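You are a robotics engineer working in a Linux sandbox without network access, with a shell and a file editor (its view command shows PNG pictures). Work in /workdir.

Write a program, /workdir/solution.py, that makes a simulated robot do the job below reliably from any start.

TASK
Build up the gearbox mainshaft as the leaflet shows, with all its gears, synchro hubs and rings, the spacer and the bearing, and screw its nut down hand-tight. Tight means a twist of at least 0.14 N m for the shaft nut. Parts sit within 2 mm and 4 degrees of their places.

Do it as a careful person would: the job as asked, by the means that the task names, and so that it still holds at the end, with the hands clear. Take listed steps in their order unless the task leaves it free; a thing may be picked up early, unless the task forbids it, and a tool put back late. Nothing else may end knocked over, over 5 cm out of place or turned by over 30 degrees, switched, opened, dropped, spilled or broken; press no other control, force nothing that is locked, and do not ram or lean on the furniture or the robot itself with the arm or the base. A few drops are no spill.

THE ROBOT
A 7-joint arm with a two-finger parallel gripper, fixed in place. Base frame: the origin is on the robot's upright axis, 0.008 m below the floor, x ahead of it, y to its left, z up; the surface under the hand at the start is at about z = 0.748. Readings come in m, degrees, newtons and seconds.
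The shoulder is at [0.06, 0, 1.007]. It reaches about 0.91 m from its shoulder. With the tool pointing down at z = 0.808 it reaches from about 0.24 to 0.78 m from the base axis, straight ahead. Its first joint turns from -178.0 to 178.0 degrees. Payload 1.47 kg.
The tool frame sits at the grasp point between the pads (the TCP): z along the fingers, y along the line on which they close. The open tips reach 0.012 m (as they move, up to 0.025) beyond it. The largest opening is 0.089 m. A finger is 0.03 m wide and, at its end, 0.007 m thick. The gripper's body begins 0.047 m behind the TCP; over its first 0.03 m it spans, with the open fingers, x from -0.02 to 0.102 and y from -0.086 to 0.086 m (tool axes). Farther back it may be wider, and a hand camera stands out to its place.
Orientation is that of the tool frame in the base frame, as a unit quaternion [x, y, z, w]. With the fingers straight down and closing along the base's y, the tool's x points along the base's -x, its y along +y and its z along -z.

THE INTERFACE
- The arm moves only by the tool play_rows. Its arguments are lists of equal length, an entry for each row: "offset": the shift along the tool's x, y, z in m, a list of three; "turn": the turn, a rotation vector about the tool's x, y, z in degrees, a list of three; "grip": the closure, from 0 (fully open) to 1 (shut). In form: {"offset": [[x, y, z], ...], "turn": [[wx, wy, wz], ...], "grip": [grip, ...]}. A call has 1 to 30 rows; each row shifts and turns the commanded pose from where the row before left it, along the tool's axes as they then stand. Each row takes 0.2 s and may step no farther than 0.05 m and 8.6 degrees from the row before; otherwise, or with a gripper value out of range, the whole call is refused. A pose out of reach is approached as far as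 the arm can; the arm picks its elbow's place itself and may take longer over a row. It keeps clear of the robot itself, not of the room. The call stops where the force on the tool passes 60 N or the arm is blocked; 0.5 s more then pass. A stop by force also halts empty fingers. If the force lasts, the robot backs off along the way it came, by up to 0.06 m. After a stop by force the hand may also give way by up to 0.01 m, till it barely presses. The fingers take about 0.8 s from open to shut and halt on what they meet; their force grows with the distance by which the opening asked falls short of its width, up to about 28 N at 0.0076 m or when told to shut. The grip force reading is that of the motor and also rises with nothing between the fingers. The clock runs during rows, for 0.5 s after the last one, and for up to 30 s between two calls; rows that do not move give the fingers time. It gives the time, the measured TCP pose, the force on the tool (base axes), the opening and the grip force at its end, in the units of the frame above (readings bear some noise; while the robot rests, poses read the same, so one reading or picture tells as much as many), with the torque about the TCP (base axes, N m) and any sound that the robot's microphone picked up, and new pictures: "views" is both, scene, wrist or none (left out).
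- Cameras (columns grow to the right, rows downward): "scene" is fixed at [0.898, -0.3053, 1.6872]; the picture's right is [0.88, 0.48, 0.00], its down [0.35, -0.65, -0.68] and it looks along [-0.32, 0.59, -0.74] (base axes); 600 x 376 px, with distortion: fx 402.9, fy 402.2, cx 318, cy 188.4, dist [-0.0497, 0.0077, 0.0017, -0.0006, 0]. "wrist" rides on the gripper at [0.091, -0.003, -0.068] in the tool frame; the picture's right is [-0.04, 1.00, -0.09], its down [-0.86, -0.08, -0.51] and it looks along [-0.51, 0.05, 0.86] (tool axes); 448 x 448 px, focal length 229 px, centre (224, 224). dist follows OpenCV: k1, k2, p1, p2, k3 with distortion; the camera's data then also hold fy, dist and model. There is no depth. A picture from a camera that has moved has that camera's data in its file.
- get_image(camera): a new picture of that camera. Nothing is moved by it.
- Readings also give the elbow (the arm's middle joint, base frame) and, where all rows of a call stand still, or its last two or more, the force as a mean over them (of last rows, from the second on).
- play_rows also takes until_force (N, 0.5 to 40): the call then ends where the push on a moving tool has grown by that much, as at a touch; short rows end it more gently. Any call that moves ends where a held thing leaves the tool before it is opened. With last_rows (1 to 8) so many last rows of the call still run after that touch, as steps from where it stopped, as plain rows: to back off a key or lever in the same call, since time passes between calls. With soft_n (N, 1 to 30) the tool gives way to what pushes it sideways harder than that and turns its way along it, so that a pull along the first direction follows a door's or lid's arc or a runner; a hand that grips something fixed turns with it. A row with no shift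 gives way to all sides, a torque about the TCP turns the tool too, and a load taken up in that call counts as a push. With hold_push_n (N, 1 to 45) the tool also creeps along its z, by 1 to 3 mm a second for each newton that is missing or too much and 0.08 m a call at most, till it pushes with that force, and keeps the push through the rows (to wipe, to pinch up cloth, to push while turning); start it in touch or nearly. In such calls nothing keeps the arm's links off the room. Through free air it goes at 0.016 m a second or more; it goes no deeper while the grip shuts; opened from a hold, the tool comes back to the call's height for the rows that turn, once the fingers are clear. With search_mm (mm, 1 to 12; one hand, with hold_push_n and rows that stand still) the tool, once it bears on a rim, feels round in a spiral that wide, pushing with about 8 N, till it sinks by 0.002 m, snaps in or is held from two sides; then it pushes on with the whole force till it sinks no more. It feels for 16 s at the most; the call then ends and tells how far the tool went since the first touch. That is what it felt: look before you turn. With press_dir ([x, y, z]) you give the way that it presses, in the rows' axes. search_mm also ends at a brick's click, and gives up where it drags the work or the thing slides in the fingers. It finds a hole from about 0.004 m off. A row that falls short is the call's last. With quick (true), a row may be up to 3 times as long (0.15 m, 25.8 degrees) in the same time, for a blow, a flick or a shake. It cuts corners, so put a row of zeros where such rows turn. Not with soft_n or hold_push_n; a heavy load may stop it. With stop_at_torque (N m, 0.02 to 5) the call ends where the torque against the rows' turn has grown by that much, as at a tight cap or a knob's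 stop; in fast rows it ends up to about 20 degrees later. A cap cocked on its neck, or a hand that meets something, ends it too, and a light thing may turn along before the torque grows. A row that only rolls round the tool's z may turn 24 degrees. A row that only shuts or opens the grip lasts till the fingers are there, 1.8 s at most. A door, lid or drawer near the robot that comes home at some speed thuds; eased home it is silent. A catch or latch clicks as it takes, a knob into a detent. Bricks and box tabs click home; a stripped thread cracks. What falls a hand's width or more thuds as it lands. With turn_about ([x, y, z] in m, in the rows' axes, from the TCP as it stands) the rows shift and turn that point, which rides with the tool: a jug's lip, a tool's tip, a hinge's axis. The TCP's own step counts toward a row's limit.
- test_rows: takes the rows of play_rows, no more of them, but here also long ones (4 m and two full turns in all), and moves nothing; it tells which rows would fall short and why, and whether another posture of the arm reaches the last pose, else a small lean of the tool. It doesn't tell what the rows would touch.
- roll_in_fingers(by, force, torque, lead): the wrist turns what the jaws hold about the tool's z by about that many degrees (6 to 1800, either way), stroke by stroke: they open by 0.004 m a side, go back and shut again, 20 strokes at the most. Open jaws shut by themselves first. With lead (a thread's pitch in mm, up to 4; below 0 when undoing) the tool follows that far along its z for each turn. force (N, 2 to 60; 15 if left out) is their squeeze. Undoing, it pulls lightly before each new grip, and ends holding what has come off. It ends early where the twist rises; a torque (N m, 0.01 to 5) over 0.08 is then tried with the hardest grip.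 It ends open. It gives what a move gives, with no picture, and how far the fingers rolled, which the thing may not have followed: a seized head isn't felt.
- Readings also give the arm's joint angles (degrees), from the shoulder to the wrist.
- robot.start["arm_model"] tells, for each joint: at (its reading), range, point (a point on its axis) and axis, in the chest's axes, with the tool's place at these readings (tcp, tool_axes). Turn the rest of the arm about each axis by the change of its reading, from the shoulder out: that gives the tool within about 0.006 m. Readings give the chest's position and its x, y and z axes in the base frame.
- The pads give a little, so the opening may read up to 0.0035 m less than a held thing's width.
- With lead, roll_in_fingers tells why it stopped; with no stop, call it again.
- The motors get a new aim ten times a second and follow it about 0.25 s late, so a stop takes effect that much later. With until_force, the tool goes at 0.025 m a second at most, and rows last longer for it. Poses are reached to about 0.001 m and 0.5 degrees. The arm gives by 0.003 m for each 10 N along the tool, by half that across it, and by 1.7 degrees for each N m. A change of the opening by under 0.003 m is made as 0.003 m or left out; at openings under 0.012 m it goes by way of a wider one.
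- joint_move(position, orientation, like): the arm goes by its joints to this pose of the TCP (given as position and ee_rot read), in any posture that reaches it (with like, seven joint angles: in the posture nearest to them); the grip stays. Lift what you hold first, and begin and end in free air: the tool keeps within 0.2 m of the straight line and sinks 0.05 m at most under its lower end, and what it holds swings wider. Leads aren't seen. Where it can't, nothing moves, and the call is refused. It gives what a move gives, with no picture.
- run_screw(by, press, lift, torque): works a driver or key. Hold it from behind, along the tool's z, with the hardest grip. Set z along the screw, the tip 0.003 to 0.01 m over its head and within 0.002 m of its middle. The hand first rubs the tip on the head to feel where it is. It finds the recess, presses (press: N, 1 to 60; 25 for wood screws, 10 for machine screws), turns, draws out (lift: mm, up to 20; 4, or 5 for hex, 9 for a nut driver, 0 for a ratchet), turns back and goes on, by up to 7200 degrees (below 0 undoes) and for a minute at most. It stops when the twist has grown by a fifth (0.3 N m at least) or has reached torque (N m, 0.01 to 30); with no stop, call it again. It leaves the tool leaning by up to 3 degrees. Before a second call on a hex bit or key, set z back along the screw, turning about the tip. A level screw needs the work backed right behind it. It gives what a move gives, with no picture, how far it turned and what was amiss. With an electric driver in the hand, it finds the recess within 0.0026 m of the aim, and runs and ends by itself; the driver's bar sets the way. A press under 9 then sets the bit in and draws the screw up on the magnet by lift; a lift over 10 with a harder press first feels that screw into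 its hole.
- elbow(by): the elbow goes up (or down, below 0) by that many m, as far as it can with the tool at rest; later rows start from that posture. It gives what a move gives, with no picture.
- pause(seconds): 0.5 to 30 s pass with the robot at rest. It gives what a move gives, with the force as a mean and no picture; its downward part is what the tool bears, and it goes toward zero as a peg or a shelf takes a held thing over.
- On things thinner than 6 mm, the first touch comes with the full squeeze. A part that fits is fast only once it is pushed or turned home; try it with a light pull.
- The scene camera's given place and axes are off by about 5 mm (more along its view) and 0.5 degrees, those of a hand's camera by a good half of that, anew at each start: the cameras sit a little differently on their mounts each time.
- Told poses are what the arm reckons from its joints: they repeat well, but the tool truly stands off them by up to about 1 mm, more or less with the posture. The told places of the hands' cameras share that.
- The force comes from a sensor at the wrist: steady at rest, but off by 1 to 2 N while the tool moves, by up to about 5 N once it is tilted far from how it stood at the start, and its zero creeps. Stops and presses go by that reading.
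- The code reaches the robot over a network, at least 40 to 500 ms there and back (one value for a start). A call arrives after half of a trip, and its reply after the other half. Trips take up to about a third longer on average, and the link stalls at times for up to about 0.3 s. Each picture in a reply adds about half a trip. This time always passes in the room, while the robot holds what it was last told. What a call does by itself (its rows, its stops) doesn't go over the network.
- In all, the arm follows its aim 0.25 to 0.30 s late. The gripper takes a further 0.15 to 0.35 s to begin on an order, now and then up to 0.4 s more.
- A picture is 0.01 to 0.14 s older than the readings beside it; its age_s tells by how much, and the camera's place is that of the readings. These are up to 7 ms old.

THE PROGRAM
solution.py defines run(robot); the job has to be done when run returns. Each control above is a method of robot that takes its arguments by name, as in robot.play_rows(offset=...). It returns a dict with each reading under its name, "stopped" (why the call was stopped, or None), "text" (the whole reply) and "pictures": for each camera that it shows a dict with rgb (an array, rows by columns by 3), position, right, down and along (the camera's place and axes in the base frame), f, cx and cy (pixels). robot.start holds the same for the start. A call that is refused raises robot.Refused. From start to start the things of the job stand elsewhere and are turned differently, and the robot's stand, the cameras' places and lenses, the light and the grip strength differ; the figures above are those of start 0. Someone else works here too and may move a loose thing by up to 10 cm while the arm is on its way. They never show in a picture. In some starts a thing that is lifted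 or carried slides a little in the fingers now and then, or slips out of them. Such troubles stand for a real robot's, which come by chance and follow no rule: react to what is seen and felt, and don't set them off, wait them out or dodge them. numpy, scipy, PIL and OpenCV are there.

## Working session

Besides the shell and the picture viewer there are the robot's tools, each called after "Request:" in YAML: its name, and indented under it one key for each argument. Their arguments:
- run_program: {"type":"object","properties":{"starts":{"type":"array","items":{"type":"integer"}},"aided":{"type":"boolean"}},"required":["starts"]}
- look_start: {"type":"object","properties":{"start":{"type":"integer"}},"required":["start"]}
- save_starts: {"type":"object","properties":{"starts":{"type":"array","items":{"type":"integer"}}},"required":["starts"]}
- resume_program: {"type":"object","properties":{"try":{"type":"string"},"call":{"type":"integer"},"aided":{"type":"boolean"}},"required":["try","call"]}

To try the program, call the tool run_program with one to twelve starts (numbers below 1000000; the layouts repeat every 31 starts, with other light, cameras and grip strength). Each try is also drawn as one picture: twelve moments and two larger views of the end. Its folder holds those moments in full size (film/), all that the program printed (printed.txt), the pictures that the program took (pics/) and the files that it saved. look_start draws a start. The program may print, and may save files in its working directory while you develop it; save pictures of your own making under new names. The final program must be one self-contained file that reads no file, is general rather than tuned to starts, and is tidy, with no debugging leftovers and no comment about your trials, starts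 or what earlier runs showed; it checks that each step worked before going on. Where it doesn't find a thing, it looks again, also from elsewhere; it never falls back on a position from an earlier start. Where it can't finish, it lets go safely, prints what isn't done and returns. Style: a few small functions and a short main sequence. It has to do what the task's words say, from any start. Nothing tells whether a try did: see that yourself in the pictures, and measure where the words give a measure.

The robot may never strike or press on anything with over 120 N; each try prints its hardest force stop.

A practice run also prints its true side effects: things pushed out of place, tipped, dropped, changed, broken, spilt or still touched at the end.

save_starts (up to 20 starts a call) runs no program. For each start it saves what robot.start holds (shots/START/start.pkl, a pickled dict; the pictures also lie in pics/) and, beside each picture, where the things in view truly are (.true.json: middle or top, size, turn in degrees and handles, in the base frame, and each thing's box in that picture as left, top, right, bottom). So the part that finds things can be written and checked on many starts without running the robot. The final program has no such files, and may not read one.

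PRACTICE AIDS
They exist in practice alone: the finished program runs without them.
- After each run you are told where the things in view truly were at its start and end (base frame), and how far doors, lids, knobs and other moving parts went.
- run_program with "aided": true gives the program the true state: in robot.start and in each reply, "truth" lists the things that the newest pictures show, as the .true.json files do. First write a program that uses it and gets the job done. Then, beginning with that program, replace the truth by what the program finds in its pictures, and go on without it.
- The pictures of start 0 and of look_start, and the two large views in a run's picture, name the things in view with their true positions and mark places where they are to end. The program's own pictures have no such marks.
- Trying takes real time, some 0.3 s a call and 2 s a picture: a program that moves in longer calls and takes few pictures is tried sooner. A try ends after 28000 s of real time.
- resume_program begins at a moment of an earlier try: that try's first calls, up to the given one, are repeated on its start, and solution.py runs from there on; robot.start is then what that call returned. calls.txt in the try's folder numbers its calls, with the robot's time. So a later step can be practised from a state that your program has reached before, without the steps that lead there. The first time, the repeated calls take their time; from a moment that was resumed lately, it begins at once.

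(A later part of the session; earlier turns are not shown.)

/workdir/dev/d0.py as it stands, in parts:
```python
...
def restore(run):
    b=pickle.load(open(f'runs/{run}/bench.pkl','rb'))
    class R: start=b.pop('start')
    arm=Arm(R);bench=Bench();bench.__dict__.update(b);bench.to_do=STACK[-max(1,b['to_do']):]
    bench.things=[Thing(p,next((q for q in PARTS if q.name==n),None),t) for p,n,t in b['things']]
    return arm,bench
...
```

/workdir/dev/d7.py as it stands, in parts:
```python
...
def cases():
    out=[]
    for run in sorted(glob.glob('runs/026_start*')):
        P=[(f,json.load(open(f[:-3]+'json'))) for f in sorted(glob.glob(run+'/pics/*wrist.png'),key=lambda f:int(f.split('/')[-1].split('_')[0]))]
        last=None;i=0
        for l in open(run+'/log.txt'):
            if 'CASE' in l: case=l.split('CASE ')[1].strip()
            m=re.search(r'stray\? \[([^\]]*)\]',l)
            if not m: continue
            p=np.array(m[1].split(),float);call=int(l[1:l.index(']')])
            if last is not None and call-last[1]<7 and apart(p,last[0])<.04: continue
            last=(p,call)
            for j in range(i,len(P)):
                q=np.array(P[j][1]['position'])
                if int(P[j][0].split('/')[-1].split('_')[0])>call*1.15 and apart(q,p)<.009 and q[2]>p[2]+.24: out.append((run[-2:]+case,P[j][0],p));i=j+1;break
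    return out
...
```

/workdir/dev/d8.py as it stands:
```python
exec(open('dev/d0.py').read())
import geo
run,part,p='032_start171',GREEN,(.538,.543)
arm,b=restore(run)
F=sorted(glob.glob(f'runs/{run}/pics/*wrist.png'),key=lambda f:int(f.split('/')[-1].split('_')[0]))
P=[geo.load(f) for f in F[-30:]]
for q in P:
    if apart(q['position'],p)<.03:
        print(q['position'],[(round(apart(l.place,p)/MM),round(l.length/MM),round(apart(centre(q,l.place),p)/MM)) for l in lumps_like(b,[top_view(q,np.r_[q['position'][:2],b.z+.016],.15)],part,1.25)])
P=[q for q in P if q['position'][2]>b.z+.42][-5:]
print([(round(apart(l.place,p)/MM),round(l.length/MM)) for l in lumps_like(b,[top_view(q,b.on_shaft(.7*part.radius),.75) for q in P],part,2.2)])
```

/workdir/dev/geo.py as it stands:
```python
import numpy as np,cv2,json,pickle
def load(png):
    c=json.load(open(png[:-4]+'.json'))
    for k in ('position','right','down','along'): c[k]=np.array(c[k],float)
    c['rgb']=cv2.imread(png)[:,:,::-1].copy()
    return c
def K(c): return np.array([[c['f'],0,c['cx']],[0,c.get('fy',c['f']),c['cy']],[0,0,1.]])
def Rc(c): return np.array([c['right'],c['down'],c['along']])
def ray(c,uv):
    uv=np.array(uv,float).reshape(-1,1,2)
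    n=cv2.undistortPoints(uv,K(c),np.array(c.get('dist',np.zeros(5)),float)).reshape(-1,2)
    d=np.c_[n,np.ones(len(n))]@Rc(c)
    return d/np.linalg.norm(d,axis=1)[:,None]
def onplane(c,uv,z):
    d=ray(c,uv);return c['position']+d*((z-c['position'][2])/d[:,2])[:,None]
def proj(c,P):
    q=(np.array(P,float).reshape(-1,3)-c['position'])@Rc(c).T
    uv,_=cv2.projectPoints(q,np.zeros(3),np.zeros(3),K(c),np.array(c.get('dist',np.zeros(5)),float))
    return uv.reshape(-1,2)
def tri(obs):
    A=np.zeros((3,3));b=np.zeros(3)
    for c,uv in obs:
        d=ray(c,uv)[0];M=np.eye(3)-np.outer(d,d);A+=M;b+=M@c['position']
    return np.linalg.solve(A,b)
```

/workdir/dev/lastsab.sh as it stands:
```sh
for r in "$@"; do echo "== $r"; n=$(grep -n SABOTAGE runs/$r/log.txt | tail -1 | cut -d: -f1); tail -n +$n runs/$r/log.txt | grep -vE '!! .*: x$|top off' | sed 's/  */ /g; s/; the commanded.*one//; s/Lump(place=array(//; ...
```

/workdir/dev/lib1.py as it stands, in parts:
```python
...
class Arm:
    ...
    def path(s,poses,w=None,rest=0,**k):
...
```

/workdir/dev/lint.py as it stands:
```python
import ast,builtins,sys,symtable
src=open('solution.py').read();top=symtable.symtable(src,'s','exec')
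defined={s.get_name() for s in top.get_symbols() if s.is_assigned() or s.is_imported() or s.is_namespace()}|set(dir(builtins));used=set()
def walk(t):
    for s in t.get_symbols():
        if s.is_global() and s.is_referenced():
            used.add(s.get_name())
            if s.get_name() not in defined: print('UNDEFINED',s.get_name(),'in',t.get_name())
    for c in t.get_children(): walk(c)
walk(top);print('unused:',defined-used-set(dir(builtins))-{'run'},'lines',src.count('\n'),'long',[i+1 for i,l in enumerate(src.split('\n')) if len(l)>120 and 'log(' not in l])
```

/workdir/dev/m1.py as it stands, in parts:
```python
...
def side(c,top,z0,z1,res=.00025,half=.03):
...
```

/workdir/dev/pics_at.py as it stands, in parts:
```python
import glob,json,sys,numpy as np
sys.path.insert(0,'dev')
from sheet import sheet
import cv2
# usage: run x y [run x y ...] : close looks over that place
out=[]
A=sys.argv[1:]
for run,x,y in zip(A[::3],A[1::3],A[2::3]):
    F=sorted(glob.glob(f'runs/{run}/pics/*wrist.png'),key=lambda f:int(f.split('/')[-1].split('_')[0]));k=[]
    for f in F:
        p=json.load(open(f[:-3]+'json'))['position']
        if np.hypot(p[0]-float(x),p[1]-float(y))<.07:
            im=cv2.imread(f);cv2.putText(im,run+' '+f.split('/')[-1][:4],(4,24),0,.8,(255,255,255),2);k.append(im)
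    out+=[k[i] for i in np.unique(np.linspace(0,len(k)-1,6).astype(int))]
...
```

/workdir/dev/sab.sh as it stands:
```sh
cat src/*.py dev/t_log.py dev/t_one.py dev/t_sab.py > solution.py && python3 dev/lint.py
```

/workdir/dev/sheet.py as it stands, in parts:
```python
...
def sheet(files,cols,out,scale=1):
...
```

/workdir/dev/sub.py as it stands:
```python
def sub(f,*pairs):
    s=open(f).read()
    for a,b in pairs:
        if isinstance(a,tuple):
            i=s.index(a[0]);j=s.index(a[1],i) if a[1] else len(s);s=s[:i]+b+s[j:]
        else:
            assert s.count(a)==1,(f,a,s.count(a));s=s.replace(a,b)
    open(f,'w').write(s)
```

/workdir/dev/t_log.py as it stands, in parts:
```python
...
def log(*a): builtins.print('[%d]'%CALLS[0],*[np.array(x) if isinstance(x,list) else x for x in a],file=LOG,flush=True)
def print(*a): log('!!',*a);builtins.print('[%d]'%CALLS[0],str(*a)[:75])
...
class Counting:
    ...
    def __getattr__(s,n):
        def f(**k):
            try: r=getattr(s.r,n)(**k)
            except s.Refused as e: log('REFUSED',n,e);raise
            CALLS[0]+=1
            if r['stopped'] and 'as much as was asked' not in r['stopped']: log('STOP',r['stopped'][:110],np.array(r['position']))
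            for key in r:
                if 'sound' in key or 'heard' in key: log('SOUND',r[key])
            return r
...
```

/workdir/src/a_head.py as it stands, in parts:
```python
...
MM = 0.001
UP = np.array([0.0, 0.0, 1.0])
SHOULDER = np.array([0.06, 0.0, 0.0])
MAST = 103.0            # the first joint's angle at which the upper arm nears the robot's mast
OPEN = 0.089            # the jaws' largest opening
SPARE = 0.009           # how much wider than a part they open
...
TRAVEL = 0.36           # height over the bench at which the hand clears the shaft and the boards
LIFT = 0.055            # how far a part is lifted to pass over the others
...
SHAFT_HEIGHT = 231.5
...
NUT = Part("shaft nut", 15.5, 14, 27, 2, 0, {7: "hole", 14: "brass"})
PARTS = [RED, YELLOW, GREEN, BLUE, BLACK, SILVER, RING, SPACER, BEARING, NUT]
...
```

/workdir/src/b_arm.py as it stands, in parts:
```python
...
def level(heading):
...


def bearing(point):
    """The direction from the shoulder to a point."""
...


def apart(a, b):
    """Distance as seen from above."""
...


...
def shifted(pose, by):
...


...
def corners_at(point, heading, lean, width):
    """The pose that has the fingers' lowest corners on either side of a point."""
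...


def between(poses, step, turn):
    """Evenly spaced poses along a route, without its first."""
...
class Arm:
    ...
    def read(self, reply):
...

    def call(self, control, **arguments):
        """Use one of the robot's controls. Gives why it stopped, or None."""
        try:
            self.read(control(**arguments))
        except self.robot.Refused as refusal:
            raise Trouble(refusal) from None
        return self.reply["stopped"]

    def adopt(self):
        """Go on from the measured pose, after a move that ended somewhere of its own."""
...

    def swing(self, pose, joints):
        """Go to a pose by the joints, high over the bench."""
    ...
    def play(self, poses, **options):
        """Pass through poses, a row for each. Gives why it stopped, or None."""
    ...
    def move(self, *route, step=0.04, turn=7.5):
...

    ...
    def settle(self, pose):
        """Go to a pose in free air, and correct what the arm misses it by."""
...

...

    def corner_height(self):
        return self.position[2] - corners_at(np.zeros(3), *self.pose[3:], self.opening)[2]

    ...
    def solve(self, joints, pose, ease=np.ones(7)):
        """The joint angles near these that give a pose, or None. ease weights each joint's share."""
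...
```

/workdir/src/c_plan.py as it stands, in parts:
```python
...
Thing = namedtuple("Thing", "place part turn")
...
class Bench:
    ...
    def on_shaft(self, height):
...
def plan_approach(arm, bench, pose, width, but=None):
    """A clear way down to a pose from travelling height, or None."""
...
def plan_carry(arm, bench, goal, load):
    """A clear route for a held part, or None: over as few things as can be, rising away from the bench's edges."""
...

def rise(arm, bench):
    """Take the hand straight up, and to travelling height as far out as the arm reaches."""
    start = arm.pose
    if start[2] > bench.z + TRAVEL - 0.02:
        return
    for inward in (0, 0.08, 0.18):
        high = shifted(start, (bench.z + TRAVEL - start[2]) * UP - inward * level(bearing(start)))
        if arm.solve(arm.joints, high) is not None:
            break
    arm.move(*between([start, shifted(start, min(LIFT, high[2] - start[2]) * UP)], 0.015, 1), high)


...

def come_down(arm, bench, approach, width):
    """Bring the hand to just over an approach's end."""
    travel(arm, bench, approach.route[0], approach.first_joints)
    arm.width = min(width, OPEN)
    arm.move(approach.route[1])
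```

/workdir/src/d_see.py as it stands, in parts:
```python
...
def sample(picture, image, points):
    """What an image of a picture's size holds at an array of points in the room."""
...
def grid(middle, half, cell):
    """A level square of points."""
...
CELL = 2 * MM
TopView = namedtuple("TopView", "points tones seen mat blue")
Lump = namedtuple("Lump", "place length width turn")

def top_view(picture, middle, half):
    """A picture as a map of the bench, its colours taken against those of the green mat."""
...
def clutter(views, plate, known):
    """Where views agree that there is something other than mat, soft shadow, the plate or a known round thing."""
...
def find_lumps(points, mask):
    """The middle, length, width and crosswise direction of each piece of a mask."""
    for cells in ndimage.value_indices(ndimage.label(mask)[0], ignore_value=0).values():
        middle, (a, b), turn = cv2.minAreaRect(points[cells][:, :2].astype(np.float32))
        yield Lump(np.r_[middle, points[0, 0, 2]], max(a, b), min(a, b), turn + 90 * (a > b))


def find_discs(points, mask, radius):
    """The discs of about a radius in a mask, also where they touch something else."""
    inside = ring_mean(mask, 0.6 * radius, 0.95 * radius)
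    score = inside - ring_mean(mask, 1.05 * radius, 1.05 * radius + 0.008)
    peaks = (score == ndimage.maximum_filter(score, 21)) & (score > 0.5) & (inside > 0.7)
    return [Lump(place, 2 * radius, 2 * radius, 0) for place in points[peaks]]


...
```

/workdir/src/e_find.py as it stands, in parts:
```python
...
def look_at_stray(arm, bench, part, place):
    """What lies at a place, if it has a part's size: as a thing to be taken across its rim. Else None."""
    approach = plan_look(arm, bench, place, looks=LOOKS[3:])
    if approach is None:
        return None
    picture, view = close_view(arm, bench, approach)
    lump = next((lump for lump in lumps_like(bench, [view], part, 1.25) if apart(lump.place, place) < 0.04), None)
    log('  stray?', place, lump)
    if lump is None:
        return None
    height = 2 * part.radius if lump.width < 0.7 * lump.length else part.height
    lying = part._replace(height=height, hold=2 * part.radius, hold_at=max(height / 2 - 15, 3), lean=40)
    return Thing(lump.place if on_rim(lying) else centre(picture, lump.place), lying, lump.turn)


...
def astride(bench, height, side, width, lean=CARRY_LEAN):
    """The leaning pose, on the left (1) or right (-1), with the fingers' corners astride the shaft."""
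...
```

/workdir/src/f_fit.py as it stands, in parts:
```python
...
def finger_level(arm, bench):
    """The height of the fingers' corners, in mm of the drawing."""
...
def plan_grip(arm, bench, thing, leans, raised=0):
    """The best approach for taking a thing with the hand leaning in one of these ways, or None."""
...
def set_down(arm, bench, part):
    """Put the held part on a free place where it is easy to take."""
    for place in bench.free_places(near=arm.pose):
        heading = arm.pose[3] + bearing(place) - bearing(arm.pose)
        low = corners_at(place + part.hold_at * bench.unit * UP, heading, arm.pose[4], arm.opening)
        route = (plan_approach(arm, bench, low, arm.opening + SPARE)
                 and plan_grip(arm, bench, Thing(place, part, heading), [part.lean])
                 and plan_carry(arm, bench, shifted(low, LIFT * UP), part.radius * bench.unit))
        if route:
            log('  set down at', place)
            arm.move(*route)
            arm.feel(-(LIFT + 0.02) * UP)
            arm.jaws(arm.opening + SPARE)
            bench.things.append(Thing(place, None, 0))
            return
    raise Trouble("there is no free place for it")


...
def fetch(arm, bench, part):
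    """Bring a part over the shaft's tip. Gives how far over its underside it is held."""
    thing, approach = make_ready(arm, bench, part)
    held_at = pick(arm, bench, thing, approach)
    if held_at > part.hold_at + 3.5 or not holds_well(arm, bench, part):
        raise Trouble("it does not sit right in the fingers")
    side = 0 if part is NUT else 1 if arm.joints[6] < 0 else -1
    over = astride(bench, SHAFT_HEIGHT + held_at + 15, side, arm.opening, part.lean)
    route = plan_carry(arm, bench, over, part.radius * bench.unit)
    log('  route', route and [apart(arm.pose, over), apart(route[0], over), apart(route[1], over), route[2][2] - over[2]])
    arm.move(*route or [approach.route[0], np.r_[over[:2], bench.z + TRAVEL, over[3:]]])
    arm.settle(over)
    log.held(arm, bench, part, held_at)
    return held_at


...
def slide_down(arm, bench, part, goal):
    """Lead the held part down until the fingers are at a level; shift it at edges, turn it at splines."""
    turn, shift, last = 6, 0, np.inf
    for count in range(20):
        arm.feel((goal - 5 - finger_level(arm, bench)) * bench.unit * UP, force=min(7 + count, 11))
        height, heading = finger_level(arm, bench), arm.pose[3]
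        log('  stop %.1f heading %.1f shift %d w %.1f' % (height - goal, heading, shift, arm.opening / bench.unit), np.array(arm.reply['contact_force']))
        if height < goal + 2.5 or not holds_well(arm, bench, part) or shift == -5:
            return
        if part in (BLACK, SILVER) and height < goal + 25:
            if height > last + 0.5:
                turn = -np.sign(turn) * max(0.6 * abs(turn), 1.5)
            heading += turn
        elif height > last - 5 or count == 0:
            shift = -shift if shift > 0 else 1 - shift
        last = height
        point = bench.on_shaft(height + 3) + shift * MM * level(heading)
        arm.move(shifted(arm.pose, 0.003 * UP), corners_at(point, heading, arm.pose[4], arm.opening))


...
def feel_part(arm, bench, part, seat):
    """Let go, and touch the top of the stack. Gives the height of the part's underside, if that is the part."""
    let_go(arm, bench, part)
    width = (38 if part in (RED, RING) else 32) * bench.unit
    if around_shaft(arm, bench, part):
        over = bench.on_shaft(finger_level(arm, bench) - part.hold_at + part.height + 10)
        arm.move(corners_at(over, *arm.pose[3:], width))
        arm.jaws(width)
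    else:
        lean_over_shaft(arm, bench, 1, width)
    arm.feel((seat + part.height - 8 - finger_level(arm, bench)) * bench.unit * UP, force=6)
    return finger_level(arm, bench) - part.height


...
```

View /workdir/dev/s2.png

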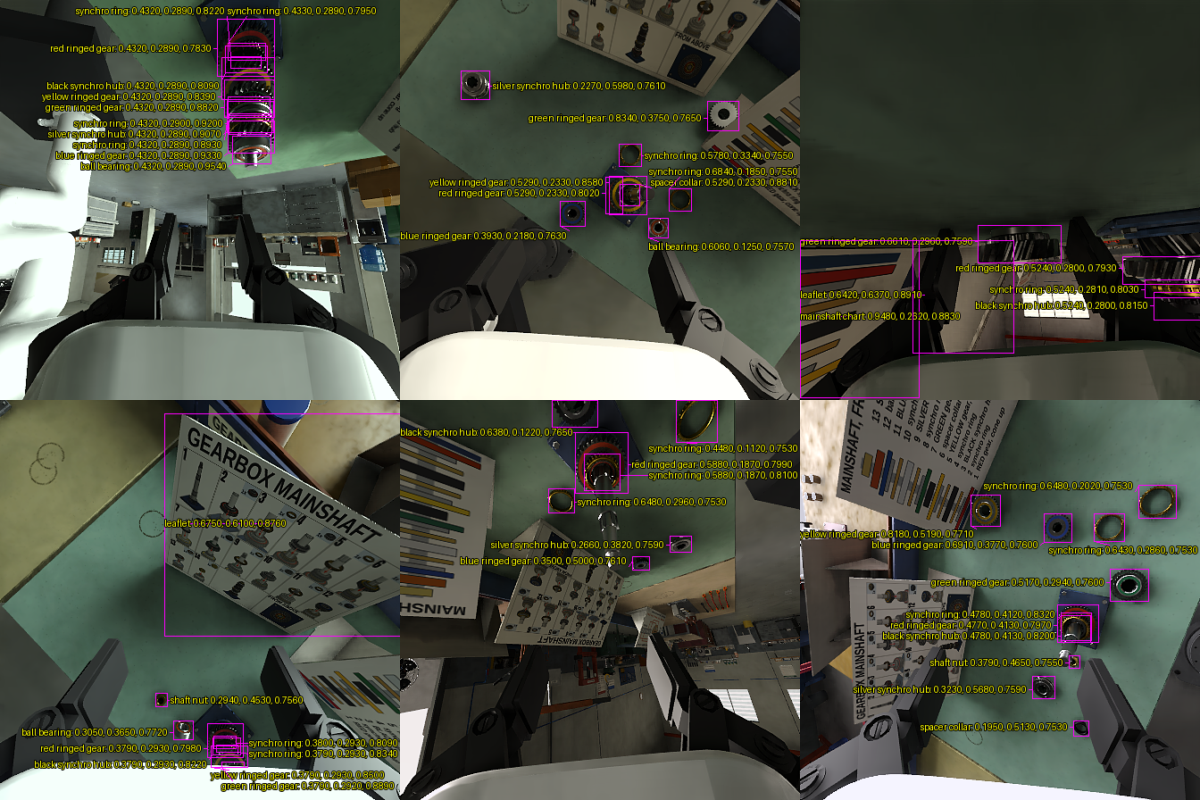

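```bash
cd /workdir && N=22 sh dev/lastsab.sh 033_start25 | tail -12; N=16 sh dev/lastsab.sh 033_start31 | tail -7; grep -B22 -m1 "STOP.*force" runs/033_start27/log.txt | cut -c1-100 | head -19; python3 dev/pics_at.py 033_start23 .35 .38 033_start26 .31 .36 && python3 - <<'E'
import glob,json,sys,numpy as np,cv2
sys.path.insert(0,'dev');import geo
from sheet import sheet
out=[]
for run,x,y,lo,rad in (('033_start23',.35,.38,1400,.03),('033_start26',.31,.36,1500,.03),('033_start24',.834,.375,1300,.3)):
    F=sorted(glob.glob(f'runs/{run}/pics/*wrist.png'),key=lambda f:int(f.split('/')[-1].split('_')[0]));k=[]
    for f in F:
        p=json.load(open(f[:-3]+'json'))['position']
        if np.hypot(p[0]-x,p[1]-y)<rad and int(f.split('/')[-1].split('_')[0])>lo:
            c=geo.load(f);u,v=geo.proj(c,[x,y,.76])[0];im=cv2.resize(cv2.getRectSubPix(cv2.imread(f),(90,90),(u,v)),None,fx=2,fy=2,interpolation=cv2.INTER_CUBIC);cv2.putText(im,f.split('/')[-1][:4],(4,14),0,.5,(255,255,255));k.append(im)
    out+=(k+[k[-1]*0]*7)[:7]
sheet(out,7,'dev/s2.png')
E
```

```text
[696] !! green gear: something holds the hand back
[699] !! green gear: something holds the hand back
[702] !! green gear: something holds the hand back
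[705] !! green gear: something holds the hand back
[708] !! green gear: something holds the hand back
[711] !! green gear: something holds the hand back
[711] !! Giving up: the green gear did not get to its seat
[718] STOP stopped in row 13: the force on the tool passed its limit at 71 N (the readings are from after the stop); the [0.663 0.
[721] STOP stopped in row 1: the held thing left the tool [0.677 0.256 0.772]
[721] !! taking the hand clear: something holds the hand back
[721] !! Not done: green gear, synchro ring, silver hub, synchro ring, blue gear, ball bearing, shaft nut.
[721] 0.747 0.000 [0.524 0.28 0.747] (0.000-0.002j)
[671] !! yellow gear: something holds the hand back
[674] !! yellow gear: something holds the hand back
[677] !! yellow gear: something holds the hand back
[680] !! yellow gear: something holds the hand back
[683] !! yellow gear: something holds the hand back
[686] !! yellow gear: something holds the hand back
[686] !! Giving up: the yellow gear did not get to its seat
[332]   stop 20.5 heading -61.9 shift 0 w 59.8 [-3.  -4.8  0.1]
[334]   stop 20.5 heading -55.9 shift 0 w 59.8 [-2.7 -4.1  0.3]
[336]   stop 20.4 heading -49.9 shift 0 w 59.8 [-2.1 -3.6  0.6]
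[338]   stop 19.9 heading -43.9 shift 0 w 59.8 [-2.4 -3.9  0.6]
[340]   stop 19.8 heading -37.9 shift 0 w 59.8 [-1.7 -4.1  0.3]
[342]   stop 19.5 heading -31.9 shift 0 w 59.8 [-1.9 -3.9 -0.9]
[344]   stop 20.1 heading -25.9 shift 0 w 59.8 [-2.2 -4.   0.9]
[346]   stop 19.7 heading -29.5 shift 0 w 59.8 [-2.1 -4.3  0.1]
[348]   stop 20.2 heading -33.1 shift 0 w 59.8 [-1.8 -3.7 -1.6]
[350]   stop 19.9 heading -36.7 shift 0 w 59.8 [-2.4 -4.7 -0.8]
[352]   stop 20.2 heading -40.3 shift 0 w 59.8 [-2.  -3.9 -0.4]
[354]   stop 20.0 heading -43.9 shift 0 w 59.8 [-1.6 -3.9 -2.2]
[356]   stop 20.0 heading -47.5 shift 0 w 59.8 [-2.  -3.9 -0.4]
[358]   stop 20.1 heading -51.1 shift 0 w 59.8 [-2.7 -4.  -0.2]
[363]   top off by 20.7
[369]   width 59.8
[370]   stop 20.8 heading -54.7 shift 0 w 59.8 [-0.1 -0.5  0.5]
[372]   stop 20.2 heading -48.7 shift 0 w 59.8 [-0.2 -0.7 -0.1]
[374]   stop 18.5 heading -42.7 shift 0 w 59.8 [-0.2 -0.8  0.1]
```

View /workdir/dev/s2.png

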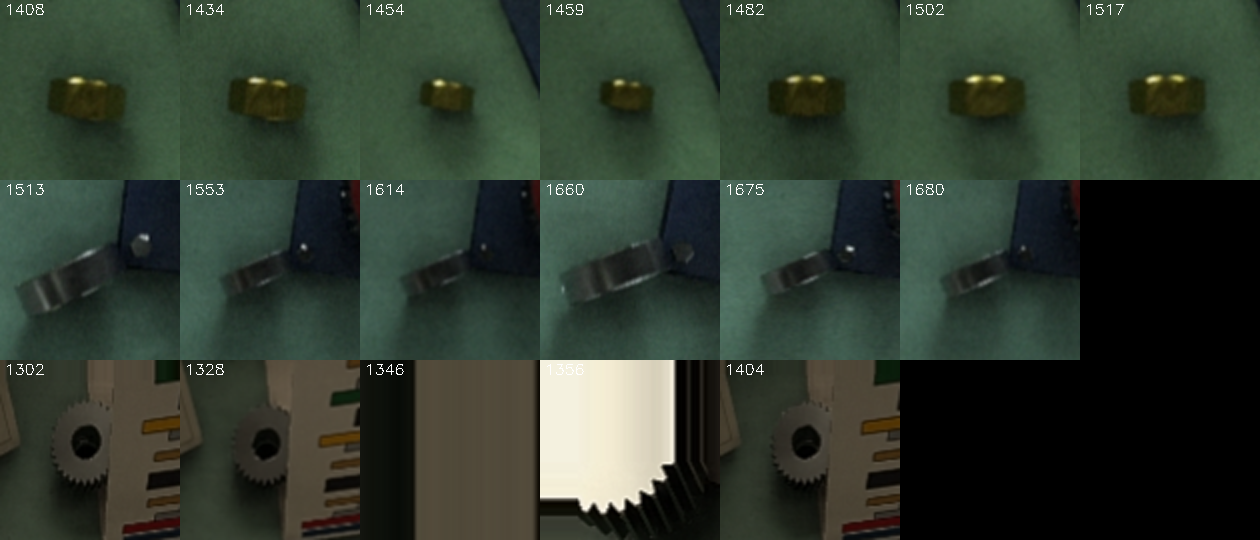

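```bash
cd /workdir && ls runs/033_start26/pics | grep 1553; cat runs/033_start26/pics/1553_wrist*.json | cut -c1-900; ls runs/033_start26
```

```text
1553_wrist.json
1553_wrist.png
{"position": [0.3074, 0.3594, 1.0096], "right": [0.3118, -0.9501, 0.0097], "down": [-0.9494, -0.312, -0.0357], "along": [0.0369, 0.0019, -0.9993], "f": 188.6, "cx": 224.0, "cy": 224.0, "age_s": 0.054}
bench.pkl
calls.txt
film
film.png
log.txt
pics
printed.txt
solution.py
```

```bash
cd /workdir && cat > dev/d9.py <<'E'
exec(open('dev/d0.py').read())
import re,geo,os
def cases():
    out=[]
    for run in sorted(glob.glob('runs/026_start*')+glob.glob('runs/03[123]_start*')):
        P=[(f,json.load(open(f[:-3]+'json'))) for f in sorted(glob.glob(run+'/pics/*wrist.png'),key=lambda f:int(f.split('/')[-1].split('_')[0]))]
        seen=[];i=0;unit=pickle.load(open(run+'/bench.pkl','rb'))['unit'] if os.path.exists(run+'/bench.pkl') else None
        for l in open(run+'/log.txt'):
            if 'CASE' in l or 'SABOT' in l or '!!' in l or 'pick' in l:
                part=next((q for q in PARTS if q.name in l),None) or part
            if 'CASE' in l: unit=float(l.split()[-1])*MM
            m=re.search(r'stray\? \[([^\]]*)\]',l)
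            if not m: continue
            p=np.array(m[1].split(),float);call=int(l[1:l.index(']')])
            if any(n==part.name and apart(p,q)<.02 and (call-c<7 or 'None' in l) for n,q,c in seen): continue
            seen.append((part.name,p,call))
            J=[j for j in range(len(P)) if apart(P[j][1]['position'],p)<.009 and P[j][1]['position'][2]>.98]
            if J:
                j=min(J,key=lambda j:abs(int(P[j][0].split('/')[-1].split('_')[0])-call*1.14));f=P[j][0]
                if not any(o[1]==f for o in out): out.append((part.name,f,p,unit))
    return out
if not os.path.exists('dev/strays.pkl'): pickle.dump(cases(),open('dev/strays.pkl','wb'))
C=pickle.load(open('dev/strays.pkl','rb'));print(len(C));ims=[]
SOFT=float(sys.argv[1])
def edge_field(image,soft):
    slope=np.atleast_3d(cv2.Sobel(image,-1,1,0)+1j*cv2.Sobel(image,-1,0,1))/8
    return (slope**2).sum(2)/((np.abs(slope)**2).sum(2)+soft**2)
def match(edges,kernel):
    kernel=kernel/np.abs(kernel).sum()
    return cv2.filter2D(edges.real,-1,kernel.real)+cv2.filter2D(edges.imag,-1,kernel.imag)
for name,f,p,unit in C:
    part=next(q for q in PARTS if q.name==name);pic=geo.load(f);z=pic['position'][2]-(.26 if pic['position'][2]<1.06 else .36)
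    view=top_view(pic,np.r_[pic['position'][:2],z+.016],.15);edges=view.seen*edge_field(view.tones,SOFT);r=part.radius*unit
    spoke=grid(0,.06,CELL)@[1,1j,0];best=[]
    for turn in [None,*range(0,180,10)]:
        if turn is None: d=abs(spoke)-r
        else: q=spoke*np.exp(-1j*np.radians(turn));d=np.maximum(abs(q.real)-8*unit,abs(q.imag)-r*1.05)
        score=match(edges,edge_field(np.tanh(d/.003),2))*(apart(view.points,p)<.03)
        best.append((score.max(),turn,view.points.reshape(-1,3)[score.argmax()]))
    im=cv2.resize(sample(pic,pic['rgb'],grid(view.points[75,75],.06,.001))[...,::-1],None,fx=1,fy=1);im=cv2.convertScaleAbs(im,alpha=1.4)
    rim=max(best[1:],key=lambda b:b[0]);s,turn,c=max(best,key=lambda b:b[0]);c=(c-view.points[75,75])[:2]/MM+60
    if turn is None: cv2.circle(im,tuple(np.int32(c)),int(r/MM),(0,255,255))
    else: cv2.polylines(im,[np.int32(cv2.boxPoints((tuple(c),(16,2.1*r/MM),turn)))],True,(0,0,255))
    cv2.putText(im,'%s %.0f %.0f'%(name[:4],best[0][0]*100,rim[0]*100),(2,10),0,.4,(255,255,255));ims.append(im)
sheet(ims,11,'dev/s2.png')
E
python3 dev/d9.py 0.12
```

```text
93
```

View /workdir/dev/s2.png

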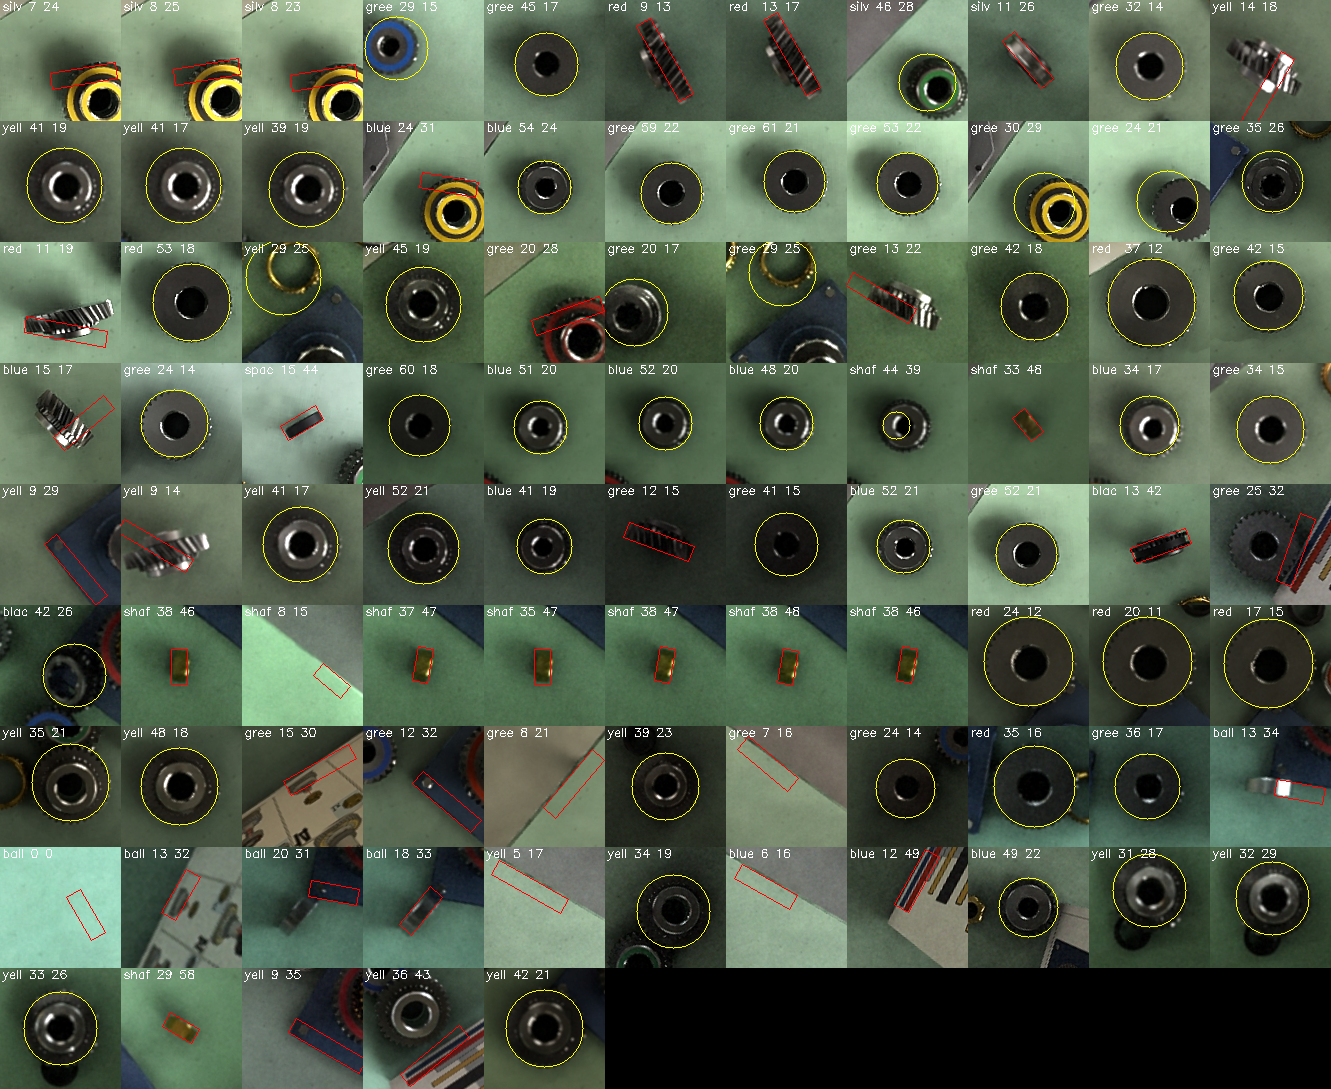

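```bash
cd /workdir && cat > dev/d10.py <<'E'
exec(open('dev/d0.py').read())
import geo
C=pickle.load(open('dev/strays.pkl','rb'));ims=[]
idx=[5,8,10,22,29,33,35,41,45,49,53,54,55,56,58,63,65,66,73,74,76,79,80,82,85,86,89,91,17,23,4,37,50]
for name,f,p,unit in [C[i] for i in idx]:
    part=next(q for q in PARTS if q.name==name);pic=geo.load(f);z=pic['position'][2]-(.26 if pic['position'][2]<1.06 else .36)
    view=top_view(pic,np.r_[pic['position'][:2],z+.016],.15)
    try: arm,b=restore(f.split('/')[1]);old=clutter([view],b.plate,[(b.shaft,49*unit)])
    except FileNotFoundError: old=clutter([view],np.zeros((4,2)),[])
    sharp=np.abs(cv2.Sobel(view.tones,-1,1,0)+1j*cv2.Sobel(view.tones,-1,0,1)).max(2)/8>float(sys.argv[1])
    new=ndimage.binary_opening(old&ndimage.binary_fill_holes(ndimage.binary_closing(sharp,iterations=3)))
    im=cv2.resize(sample(pic,pic['rgb'],view.points)[...,::-1],None,fx=2,fy=2);im=cv2.convertScaleAbs(im,alpha=1.4)
    for m,c in ((old,(0,0,255)),(new,(0,255,255))):
        cv2.drawContours(im,cv2.findContours(cv2.resize(m.astype(np.uint8),None,fx=2,fy=2,interpolation=0),1,1)[0],-1,c,1)
    ims.append(im[91:211,91:211])
sheet(ims,11,'dev/s2.png')
E
python3 dev/d10.py 0.09
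```

```text
(no output)
```

View /workdir/dev/s2.png

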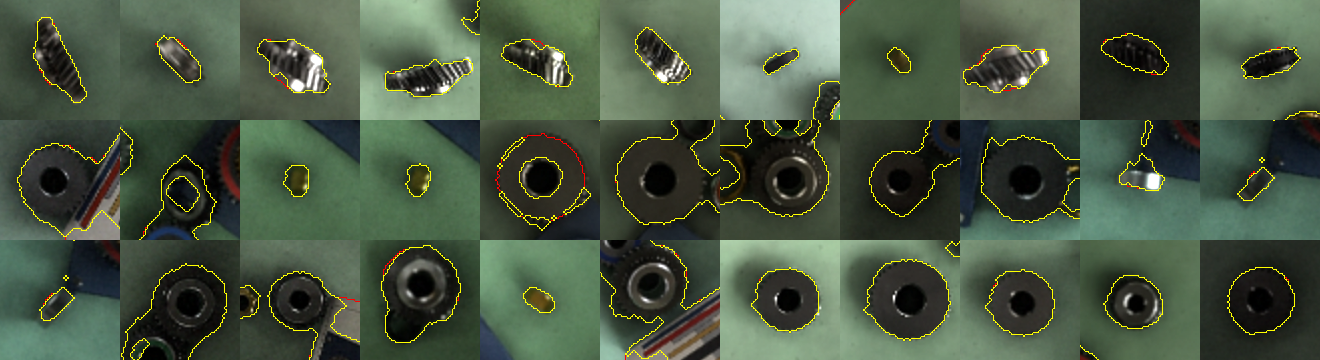

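```bash
cd /workdir && cat > dev/t_x.py <<'E'
def run(robot):
    arm,bench=restore(robot)
    def show(n):
        t=[l for l in arm.reply['text'].split('\n') if 'reach' in l or 'short' in l]
        p=arm.pose.copy();r=arm.rot;arm.adopt();builtins.print(n,p,arm.pose,arm.joints,t);arm.pose,arm.rot=p,r
    show('start')
    place=np.array([0.494,0.13,bench.z]);low=np.r_[place+.03*UP,bearing(place)+55,-75];a=plan_approach(arm,bench,low,OPEN);builtins.print(a.first_joints)
    o=bearing(low);plain=np.r_[SHOULDER + 0.5 * level(o) + (bench.z + TRAVEL) * UP, o, 0]
    arm.play(between([arm.pose,plain],.04,7.5));show('plain')
    R=between([arm.pose,a.route[0]],.04,7.5)
    for k in range(0,len(R),4): arm.play(R[k:k+4]);show(k)
    arm.play([arm.pose]*3);show('still')
    arm.play(between([arm.pose,plain],.04,7.5));show('plain')
E
python3 dev/mkresume.py runs/033_start25 dev/t_x.py; python3 dev/lint.py; sed -n 688,700p runs/033_start25/calls.txt
```

```text
unused: {'pickle', 'time'} lines 1433 long [1184, 1187, 1190, 1427]
688 1643.1 s play_rows
689 1645.4 s play_rows
690 1647.1 s play_rows
691 1650.1 s play_rows
692 1652.7 s play_rows
693 1657.2 s play_rows
694 1658.6 s play_rows
695 1659.8 s play_rows
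696 1664.5 s play_rows
697 1665.9 s play_rows
698 1667.2 s play_rows
699 1671.6 s play_rows
700 1673.0 s play_rows
```

Request:
resume_program:
  try: "033_start25"
  call: 691

```text
start 25: the program ran to its end; ended at 1653 s after 7 calls; force stops 0; side effects: gb second was dropped, not set down; gb third was dropped, not set down; gb hub0 was dropped, not set down; gb first was dropped, not set down; picture: runs/034_start25/film.png
truly, at the start (base frame, m): red ringed gear middle [0.361, 0.363, 0.76], turned 115.0 degrees; synchro ring middle [0.458, 0.11, 0.753], turned 171.0 degrees; black synchro hub middle [0.555, 0.006, 0.758], turned -111.0 degrees; synchro ring middle [0.296, 0.457, 0.753], turned 7.0 degrees; yellow ringed gear middle [0.349, 0.589, 0.764], turned 18.0 degrees; spacer collar middle [0.423, 0.439, 0.753], turned -100.0 degrees; green ringed gear middle [0.671, 0.248, 0.759], turned -29.0 degrees; synchro ring middle [0.585, 0.082, 0.753], turned 58.0 degrees; silver synchro hub middle [0.755, -0.119, 0.758], turned 54.0 degrees; synchro ring middle [0.73, -0.024, 0.753], turned -15.0 degrees; blue ringed gear middle [0.73, 0.126, 0.759], turned -62.0 degrees; ball bearing middle [0.897, 0.012, 0.754], turned 13.0 degrees; shaft nut middle [0.404, 0.275, 0.754], turned -108.0 degrees
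truly, at the end (base frame, m): red ringed gear middle [0.524, 0.28, 0.793], turned -164.0 degrees; synchro ring middle [0.525, 0.28, 0.827], turned 169.0 degrees; black synchro hub middle [0.524, 0.28, 0.815], turned -115.0 degrees; synchro ring middle [0.524, 0.281, 0.803], turned 31.0 degrees; yellow ringed gear middle [0.524, 0.28, 0.841], turned 106.0 degrees; green ringed gear middle [0.576, 0.169, 0.759], turned -16.0 degrees; synchro ring middle [0.585, 0.082, 0.753], turned 58.0 degrees; silver synchro hub middle [0.755, -0.119, 0.758], turned 54.0 degrees; blue ringed gear middle [0.73, 0.126, 0.759], turned -62.0 degrees; ball bearing middle [0.897, 0.012, 0.754], turned 13.0 degrees; shaft nut middle [0.404, 0.275, 0.754], turned -108.0 degrees; mainshaft chart middle [0.948, 0.262, 0.883], turned -54.0 degrees
start [  0.674   0.176   1.106 -78.55   39.797] [  0.674   0.176   1.106 -78.55   39.797] [  0.5  42.9   1.4  41.1  39.  101.   86. ] []
[ -11.556  -16.469   -0.906  135.483   79.23    77.587 -117.066]
plain [ 0.539  0.143  1.107 16.675  0.   ] [  0.664   0.173   1.104 -71.884  37.333] [  0.6  53.8   3.2  20.8  36.2 112.1  86.5] ['out of reach, approached as far as the arm can: row 2 (row 2: the arm is stretched; short by 0.008 m and 7.0 degrees)']
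0 [  0.525   0.139   1.107  33.598 -23.077] [  0.66    0.184   1.114 -58.017  13.176] [ 9.8 31.4  1.8 52.3 14.9 91.7 69.2] []
4 [  0.511   0.135   1.107  50.521 -46.154] [  0.656   0.194   1.122 -43.972 -13.819] [19.5 11.5 -0.2 85.8 -4.4 59.3 67.1] []
8 [  0.497   0.131   1.107  67.444 -69.231] [  0.652   0.205   1.131 -27.252 -43.779] [ 23.3   0.1  -1.3 110.3 -40.8  27.9  90. ] []
12 [  0.494   0.13    1.107  71.675 -75.   ] [  0.652   0.208   1.134 -23.015 -51.83 ] [ 22.8  -0.9  -1.4 113.  -58.4  23.1 105.2] []
still [  0.494   0.13    1.107  71.675 -75.   ] [  0.652   0.209   1.133 -23.015 -51.83 ] [ 22.9  -0.8  -1.3 113.  -58.2  23.1 104.9] []
plain [ 0.539  0.143  1.107 16.675  0.   ] [  0.663   0.172   1.105 -71.724  37.174] [ -0.7  52.6   8.5  23.   31.6 110.9  86.7] []
```

```bash
cd /workdir && python3 - <<'E'
import sys;sys.path.insert(0,'dev')
from sub import sub
sub('src/b_arm.py',
('''        """Use one of the robot's controls. Gives why it stopped, or None."""''','''        """Use one of the robot's controls. Gives why it stopped or fell short, or None."""'''),
('''        return self.reply["stopped"]
''','''        return self.reply["stopped"] or ("out of reach" if "out of reach" in self.reply["text"] else None)
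'''))
sub('src/c_plan.py',
(("def rise","def come_down"),
'''def within_reach(arm, pose):
    """A pose, drawn in toward the shoulder if the arm does not reach it."""
    nearer = (shifted(pose, -inward * level(bearing(pose))) for inward in np.arange(0, 0.25, 0.02))
    return next((pose for pose in nearer if arm.solve(arm.joints, pose) is not None), pose)


def way_up(arm, bench, pose):
    """The route to travelling height: straight up as far as the arm reaches, and only then inward."""
    route = between([pose, np.r_[pose[:2], bench.z + TRAVEL, pose[3:]]], 0.025, 1)
    return route[:2] + [within_reach(arm, pose) for pose in route[2:]]


def rise(arm, bench):
    if arm.pose[2] < bench.z + TRAVEL - 0.02:
        arm.move(*way_up(arm, bench, arm.pose))


def carry(arm, bench, goal, part):
    """Bring the held part to a pose; over the top of everything if there is no lower way."""
    route = plan_carry(arm, bench, goal, part.radius * bench.unit)
    log('  route', route and [apart(arm.pose, goal), apart(route[0], goal), apart(route[1], goal), route[2][2] - goal[2]])
    arm.move(*route or [*way_up(arm, bench, arm.pose), *way_up(arm, bench, goal)[::-1], goal])


def travel(arm, bench, pose, joints):
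    """Go to a pose high over the bench; if the arm won't go there at once, turn the hand upright at half reach."""
    rise(arm, bench)
    with suppress(Trouble):
        return arm.swing(pose, joints)
    outward = min(bearing(pose), MAST - 15)
    place = SHOULDER + 0.45 * level(outward) + (bench.z + TRAVEL) * UP
    with suppress(Trouble):
        arm.swing(np.r_[place, outward, 0], [outward, 0, 0, 80, 0, 90, 0])
    return arm.move(np.r_[place, arm.pose[3] + outward - bearing(arm.pose), 0], np.r_[place, pose[3], 0], pose)


'''))
sub('src/d_see.py',
(("        middle, (a, b), turn = cv2.minAreaRect(points[cells]","def find_discs"),
'''        piece = points[cells]
        directions = np.linalg.eigh(np.cov(piece[:, :2].T))[1]
        low, high = np.percentile(piece[:, :2] @ directions, [0, 100], axis=0)
        yield Lump(np.r_[directions @ (low + high) / 2, piece[0, 2]], *(high - low),
                   np.degrees(np.arctan2(directions[1, 0], directions[0, 0])))


'''),
('"place length width turn"','"place width length turn"'),
('The middle, length, width and','The middle, width, length and'))
sub('src/e_find.py',
("if lump.width < 0.7 * lump.length else","if lump.width < (part.height + 20) * bench.unit else"))
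sub('src/f_fit.py',
("""        route = (plan_approach(arm, bench, low, arm.opening + SPARE)
                 and plan_grip(arm, bench, Thing(place, part, heading), [part.lean])
                 and plan_carry(arm, bench, shifted(low, LIFT * UP), part.radius * bench.unit))
        if route:
            log('  set down at', place)
            arm.move(*route)
""","""        if (plan_approach(arm, bench, low, arm.opening + SPARE)
                and plan_grip(arm, bench, Thing(place, part, heading), [part.lean])):
            log('  set down at', place)
            carry(arm, bench, shifted(low, LIFT * UP), part)
"""),
(("    side = 0 if part is NUT","    arm.settle(over)"),
"""    over = astride(bench, SHAFT_HEIGHT + held_at + 15, 0 if part is NUT else arm.side(), arm.opening, part.lean)
    carry(arm, bench, over, part)
"""),
("turn, shift, last = 6, 0, np.inf","turn, shift, last = -6 * arm.side(), 0, np.inf"),
("""        over = bench.on_shaft(finger_level(arm, bench) - part.hold_at + part.height + 10)
        arm.move(corners_at(over, *arm.pose[3:], width))
""","""        height = finger_level(arm, bench) - part.hold_at + part.height + 10
        arm.move(astride(bench, height, arm.side(), width, arm.pose[4]))
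"""))
sub('src/b_arm.py',
("    def corner_height(self):","""    def side(self):
        \"\"\"Whether the camera stands out to the left (1) or to the right (-1).\"\"\"
        return 1 if self.joints[6] < 0 else -1

    def corner_height(self):"""))
E
sh dev/sab.sh; grep -n "out of reach" -r runs/03*/printed.txt | head -3
```

```text
unused: {'time', 'fetch0'} lines 1216 long [1199]
runs/034_start25/printed.txt:3:plain [ 0.539  0.143  1.107 16.675  0.   ] [  0.664   0.173   1.104 -71.884  37.333] [  0.6  53.8   3.2  20.8  36.2 112.1  86.5] ['out of reach, approached as far as the arm can: row 2 (row 2: the arm is stretched; short by 0.008 m and 7.0 degrees)']
```

```bash
cd /workdir && python3 - <<'E'
import sys;sys.path.insert(0,'dev')
from sub import sub
sub('dev/t_log.py',("            for key in r:\n","            for l in r['text'].split('\\n'):\n                if 'out of reach' in l: log('SHORT',l[45:],np.array(r['position']),r['joint angles'])\n            for key in r:\n"))
E
python3 dev/d8.py; sh dev/sab.sh
```

```text
[0.545  0.5384 0.9948] [(166, 72, 164), (5, 68, 3)]
[0.5447 0.5385 0.9197] [(118, 65, 115), (116, 69, 109), (164, 79, 174), (5, 68, 4)]
[0.5482 0.5403 0.9202] [(121, 74, 115), (113, 68, 108), (163, 79, 175), (5, 68, 3)]
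[0.5445 0.539  0.9952] [(167, 73, 164), (6, 68, 4)]
[(6, 68)]
unused: {'fetch0', 'time'} lines 1218 long [1201]
```

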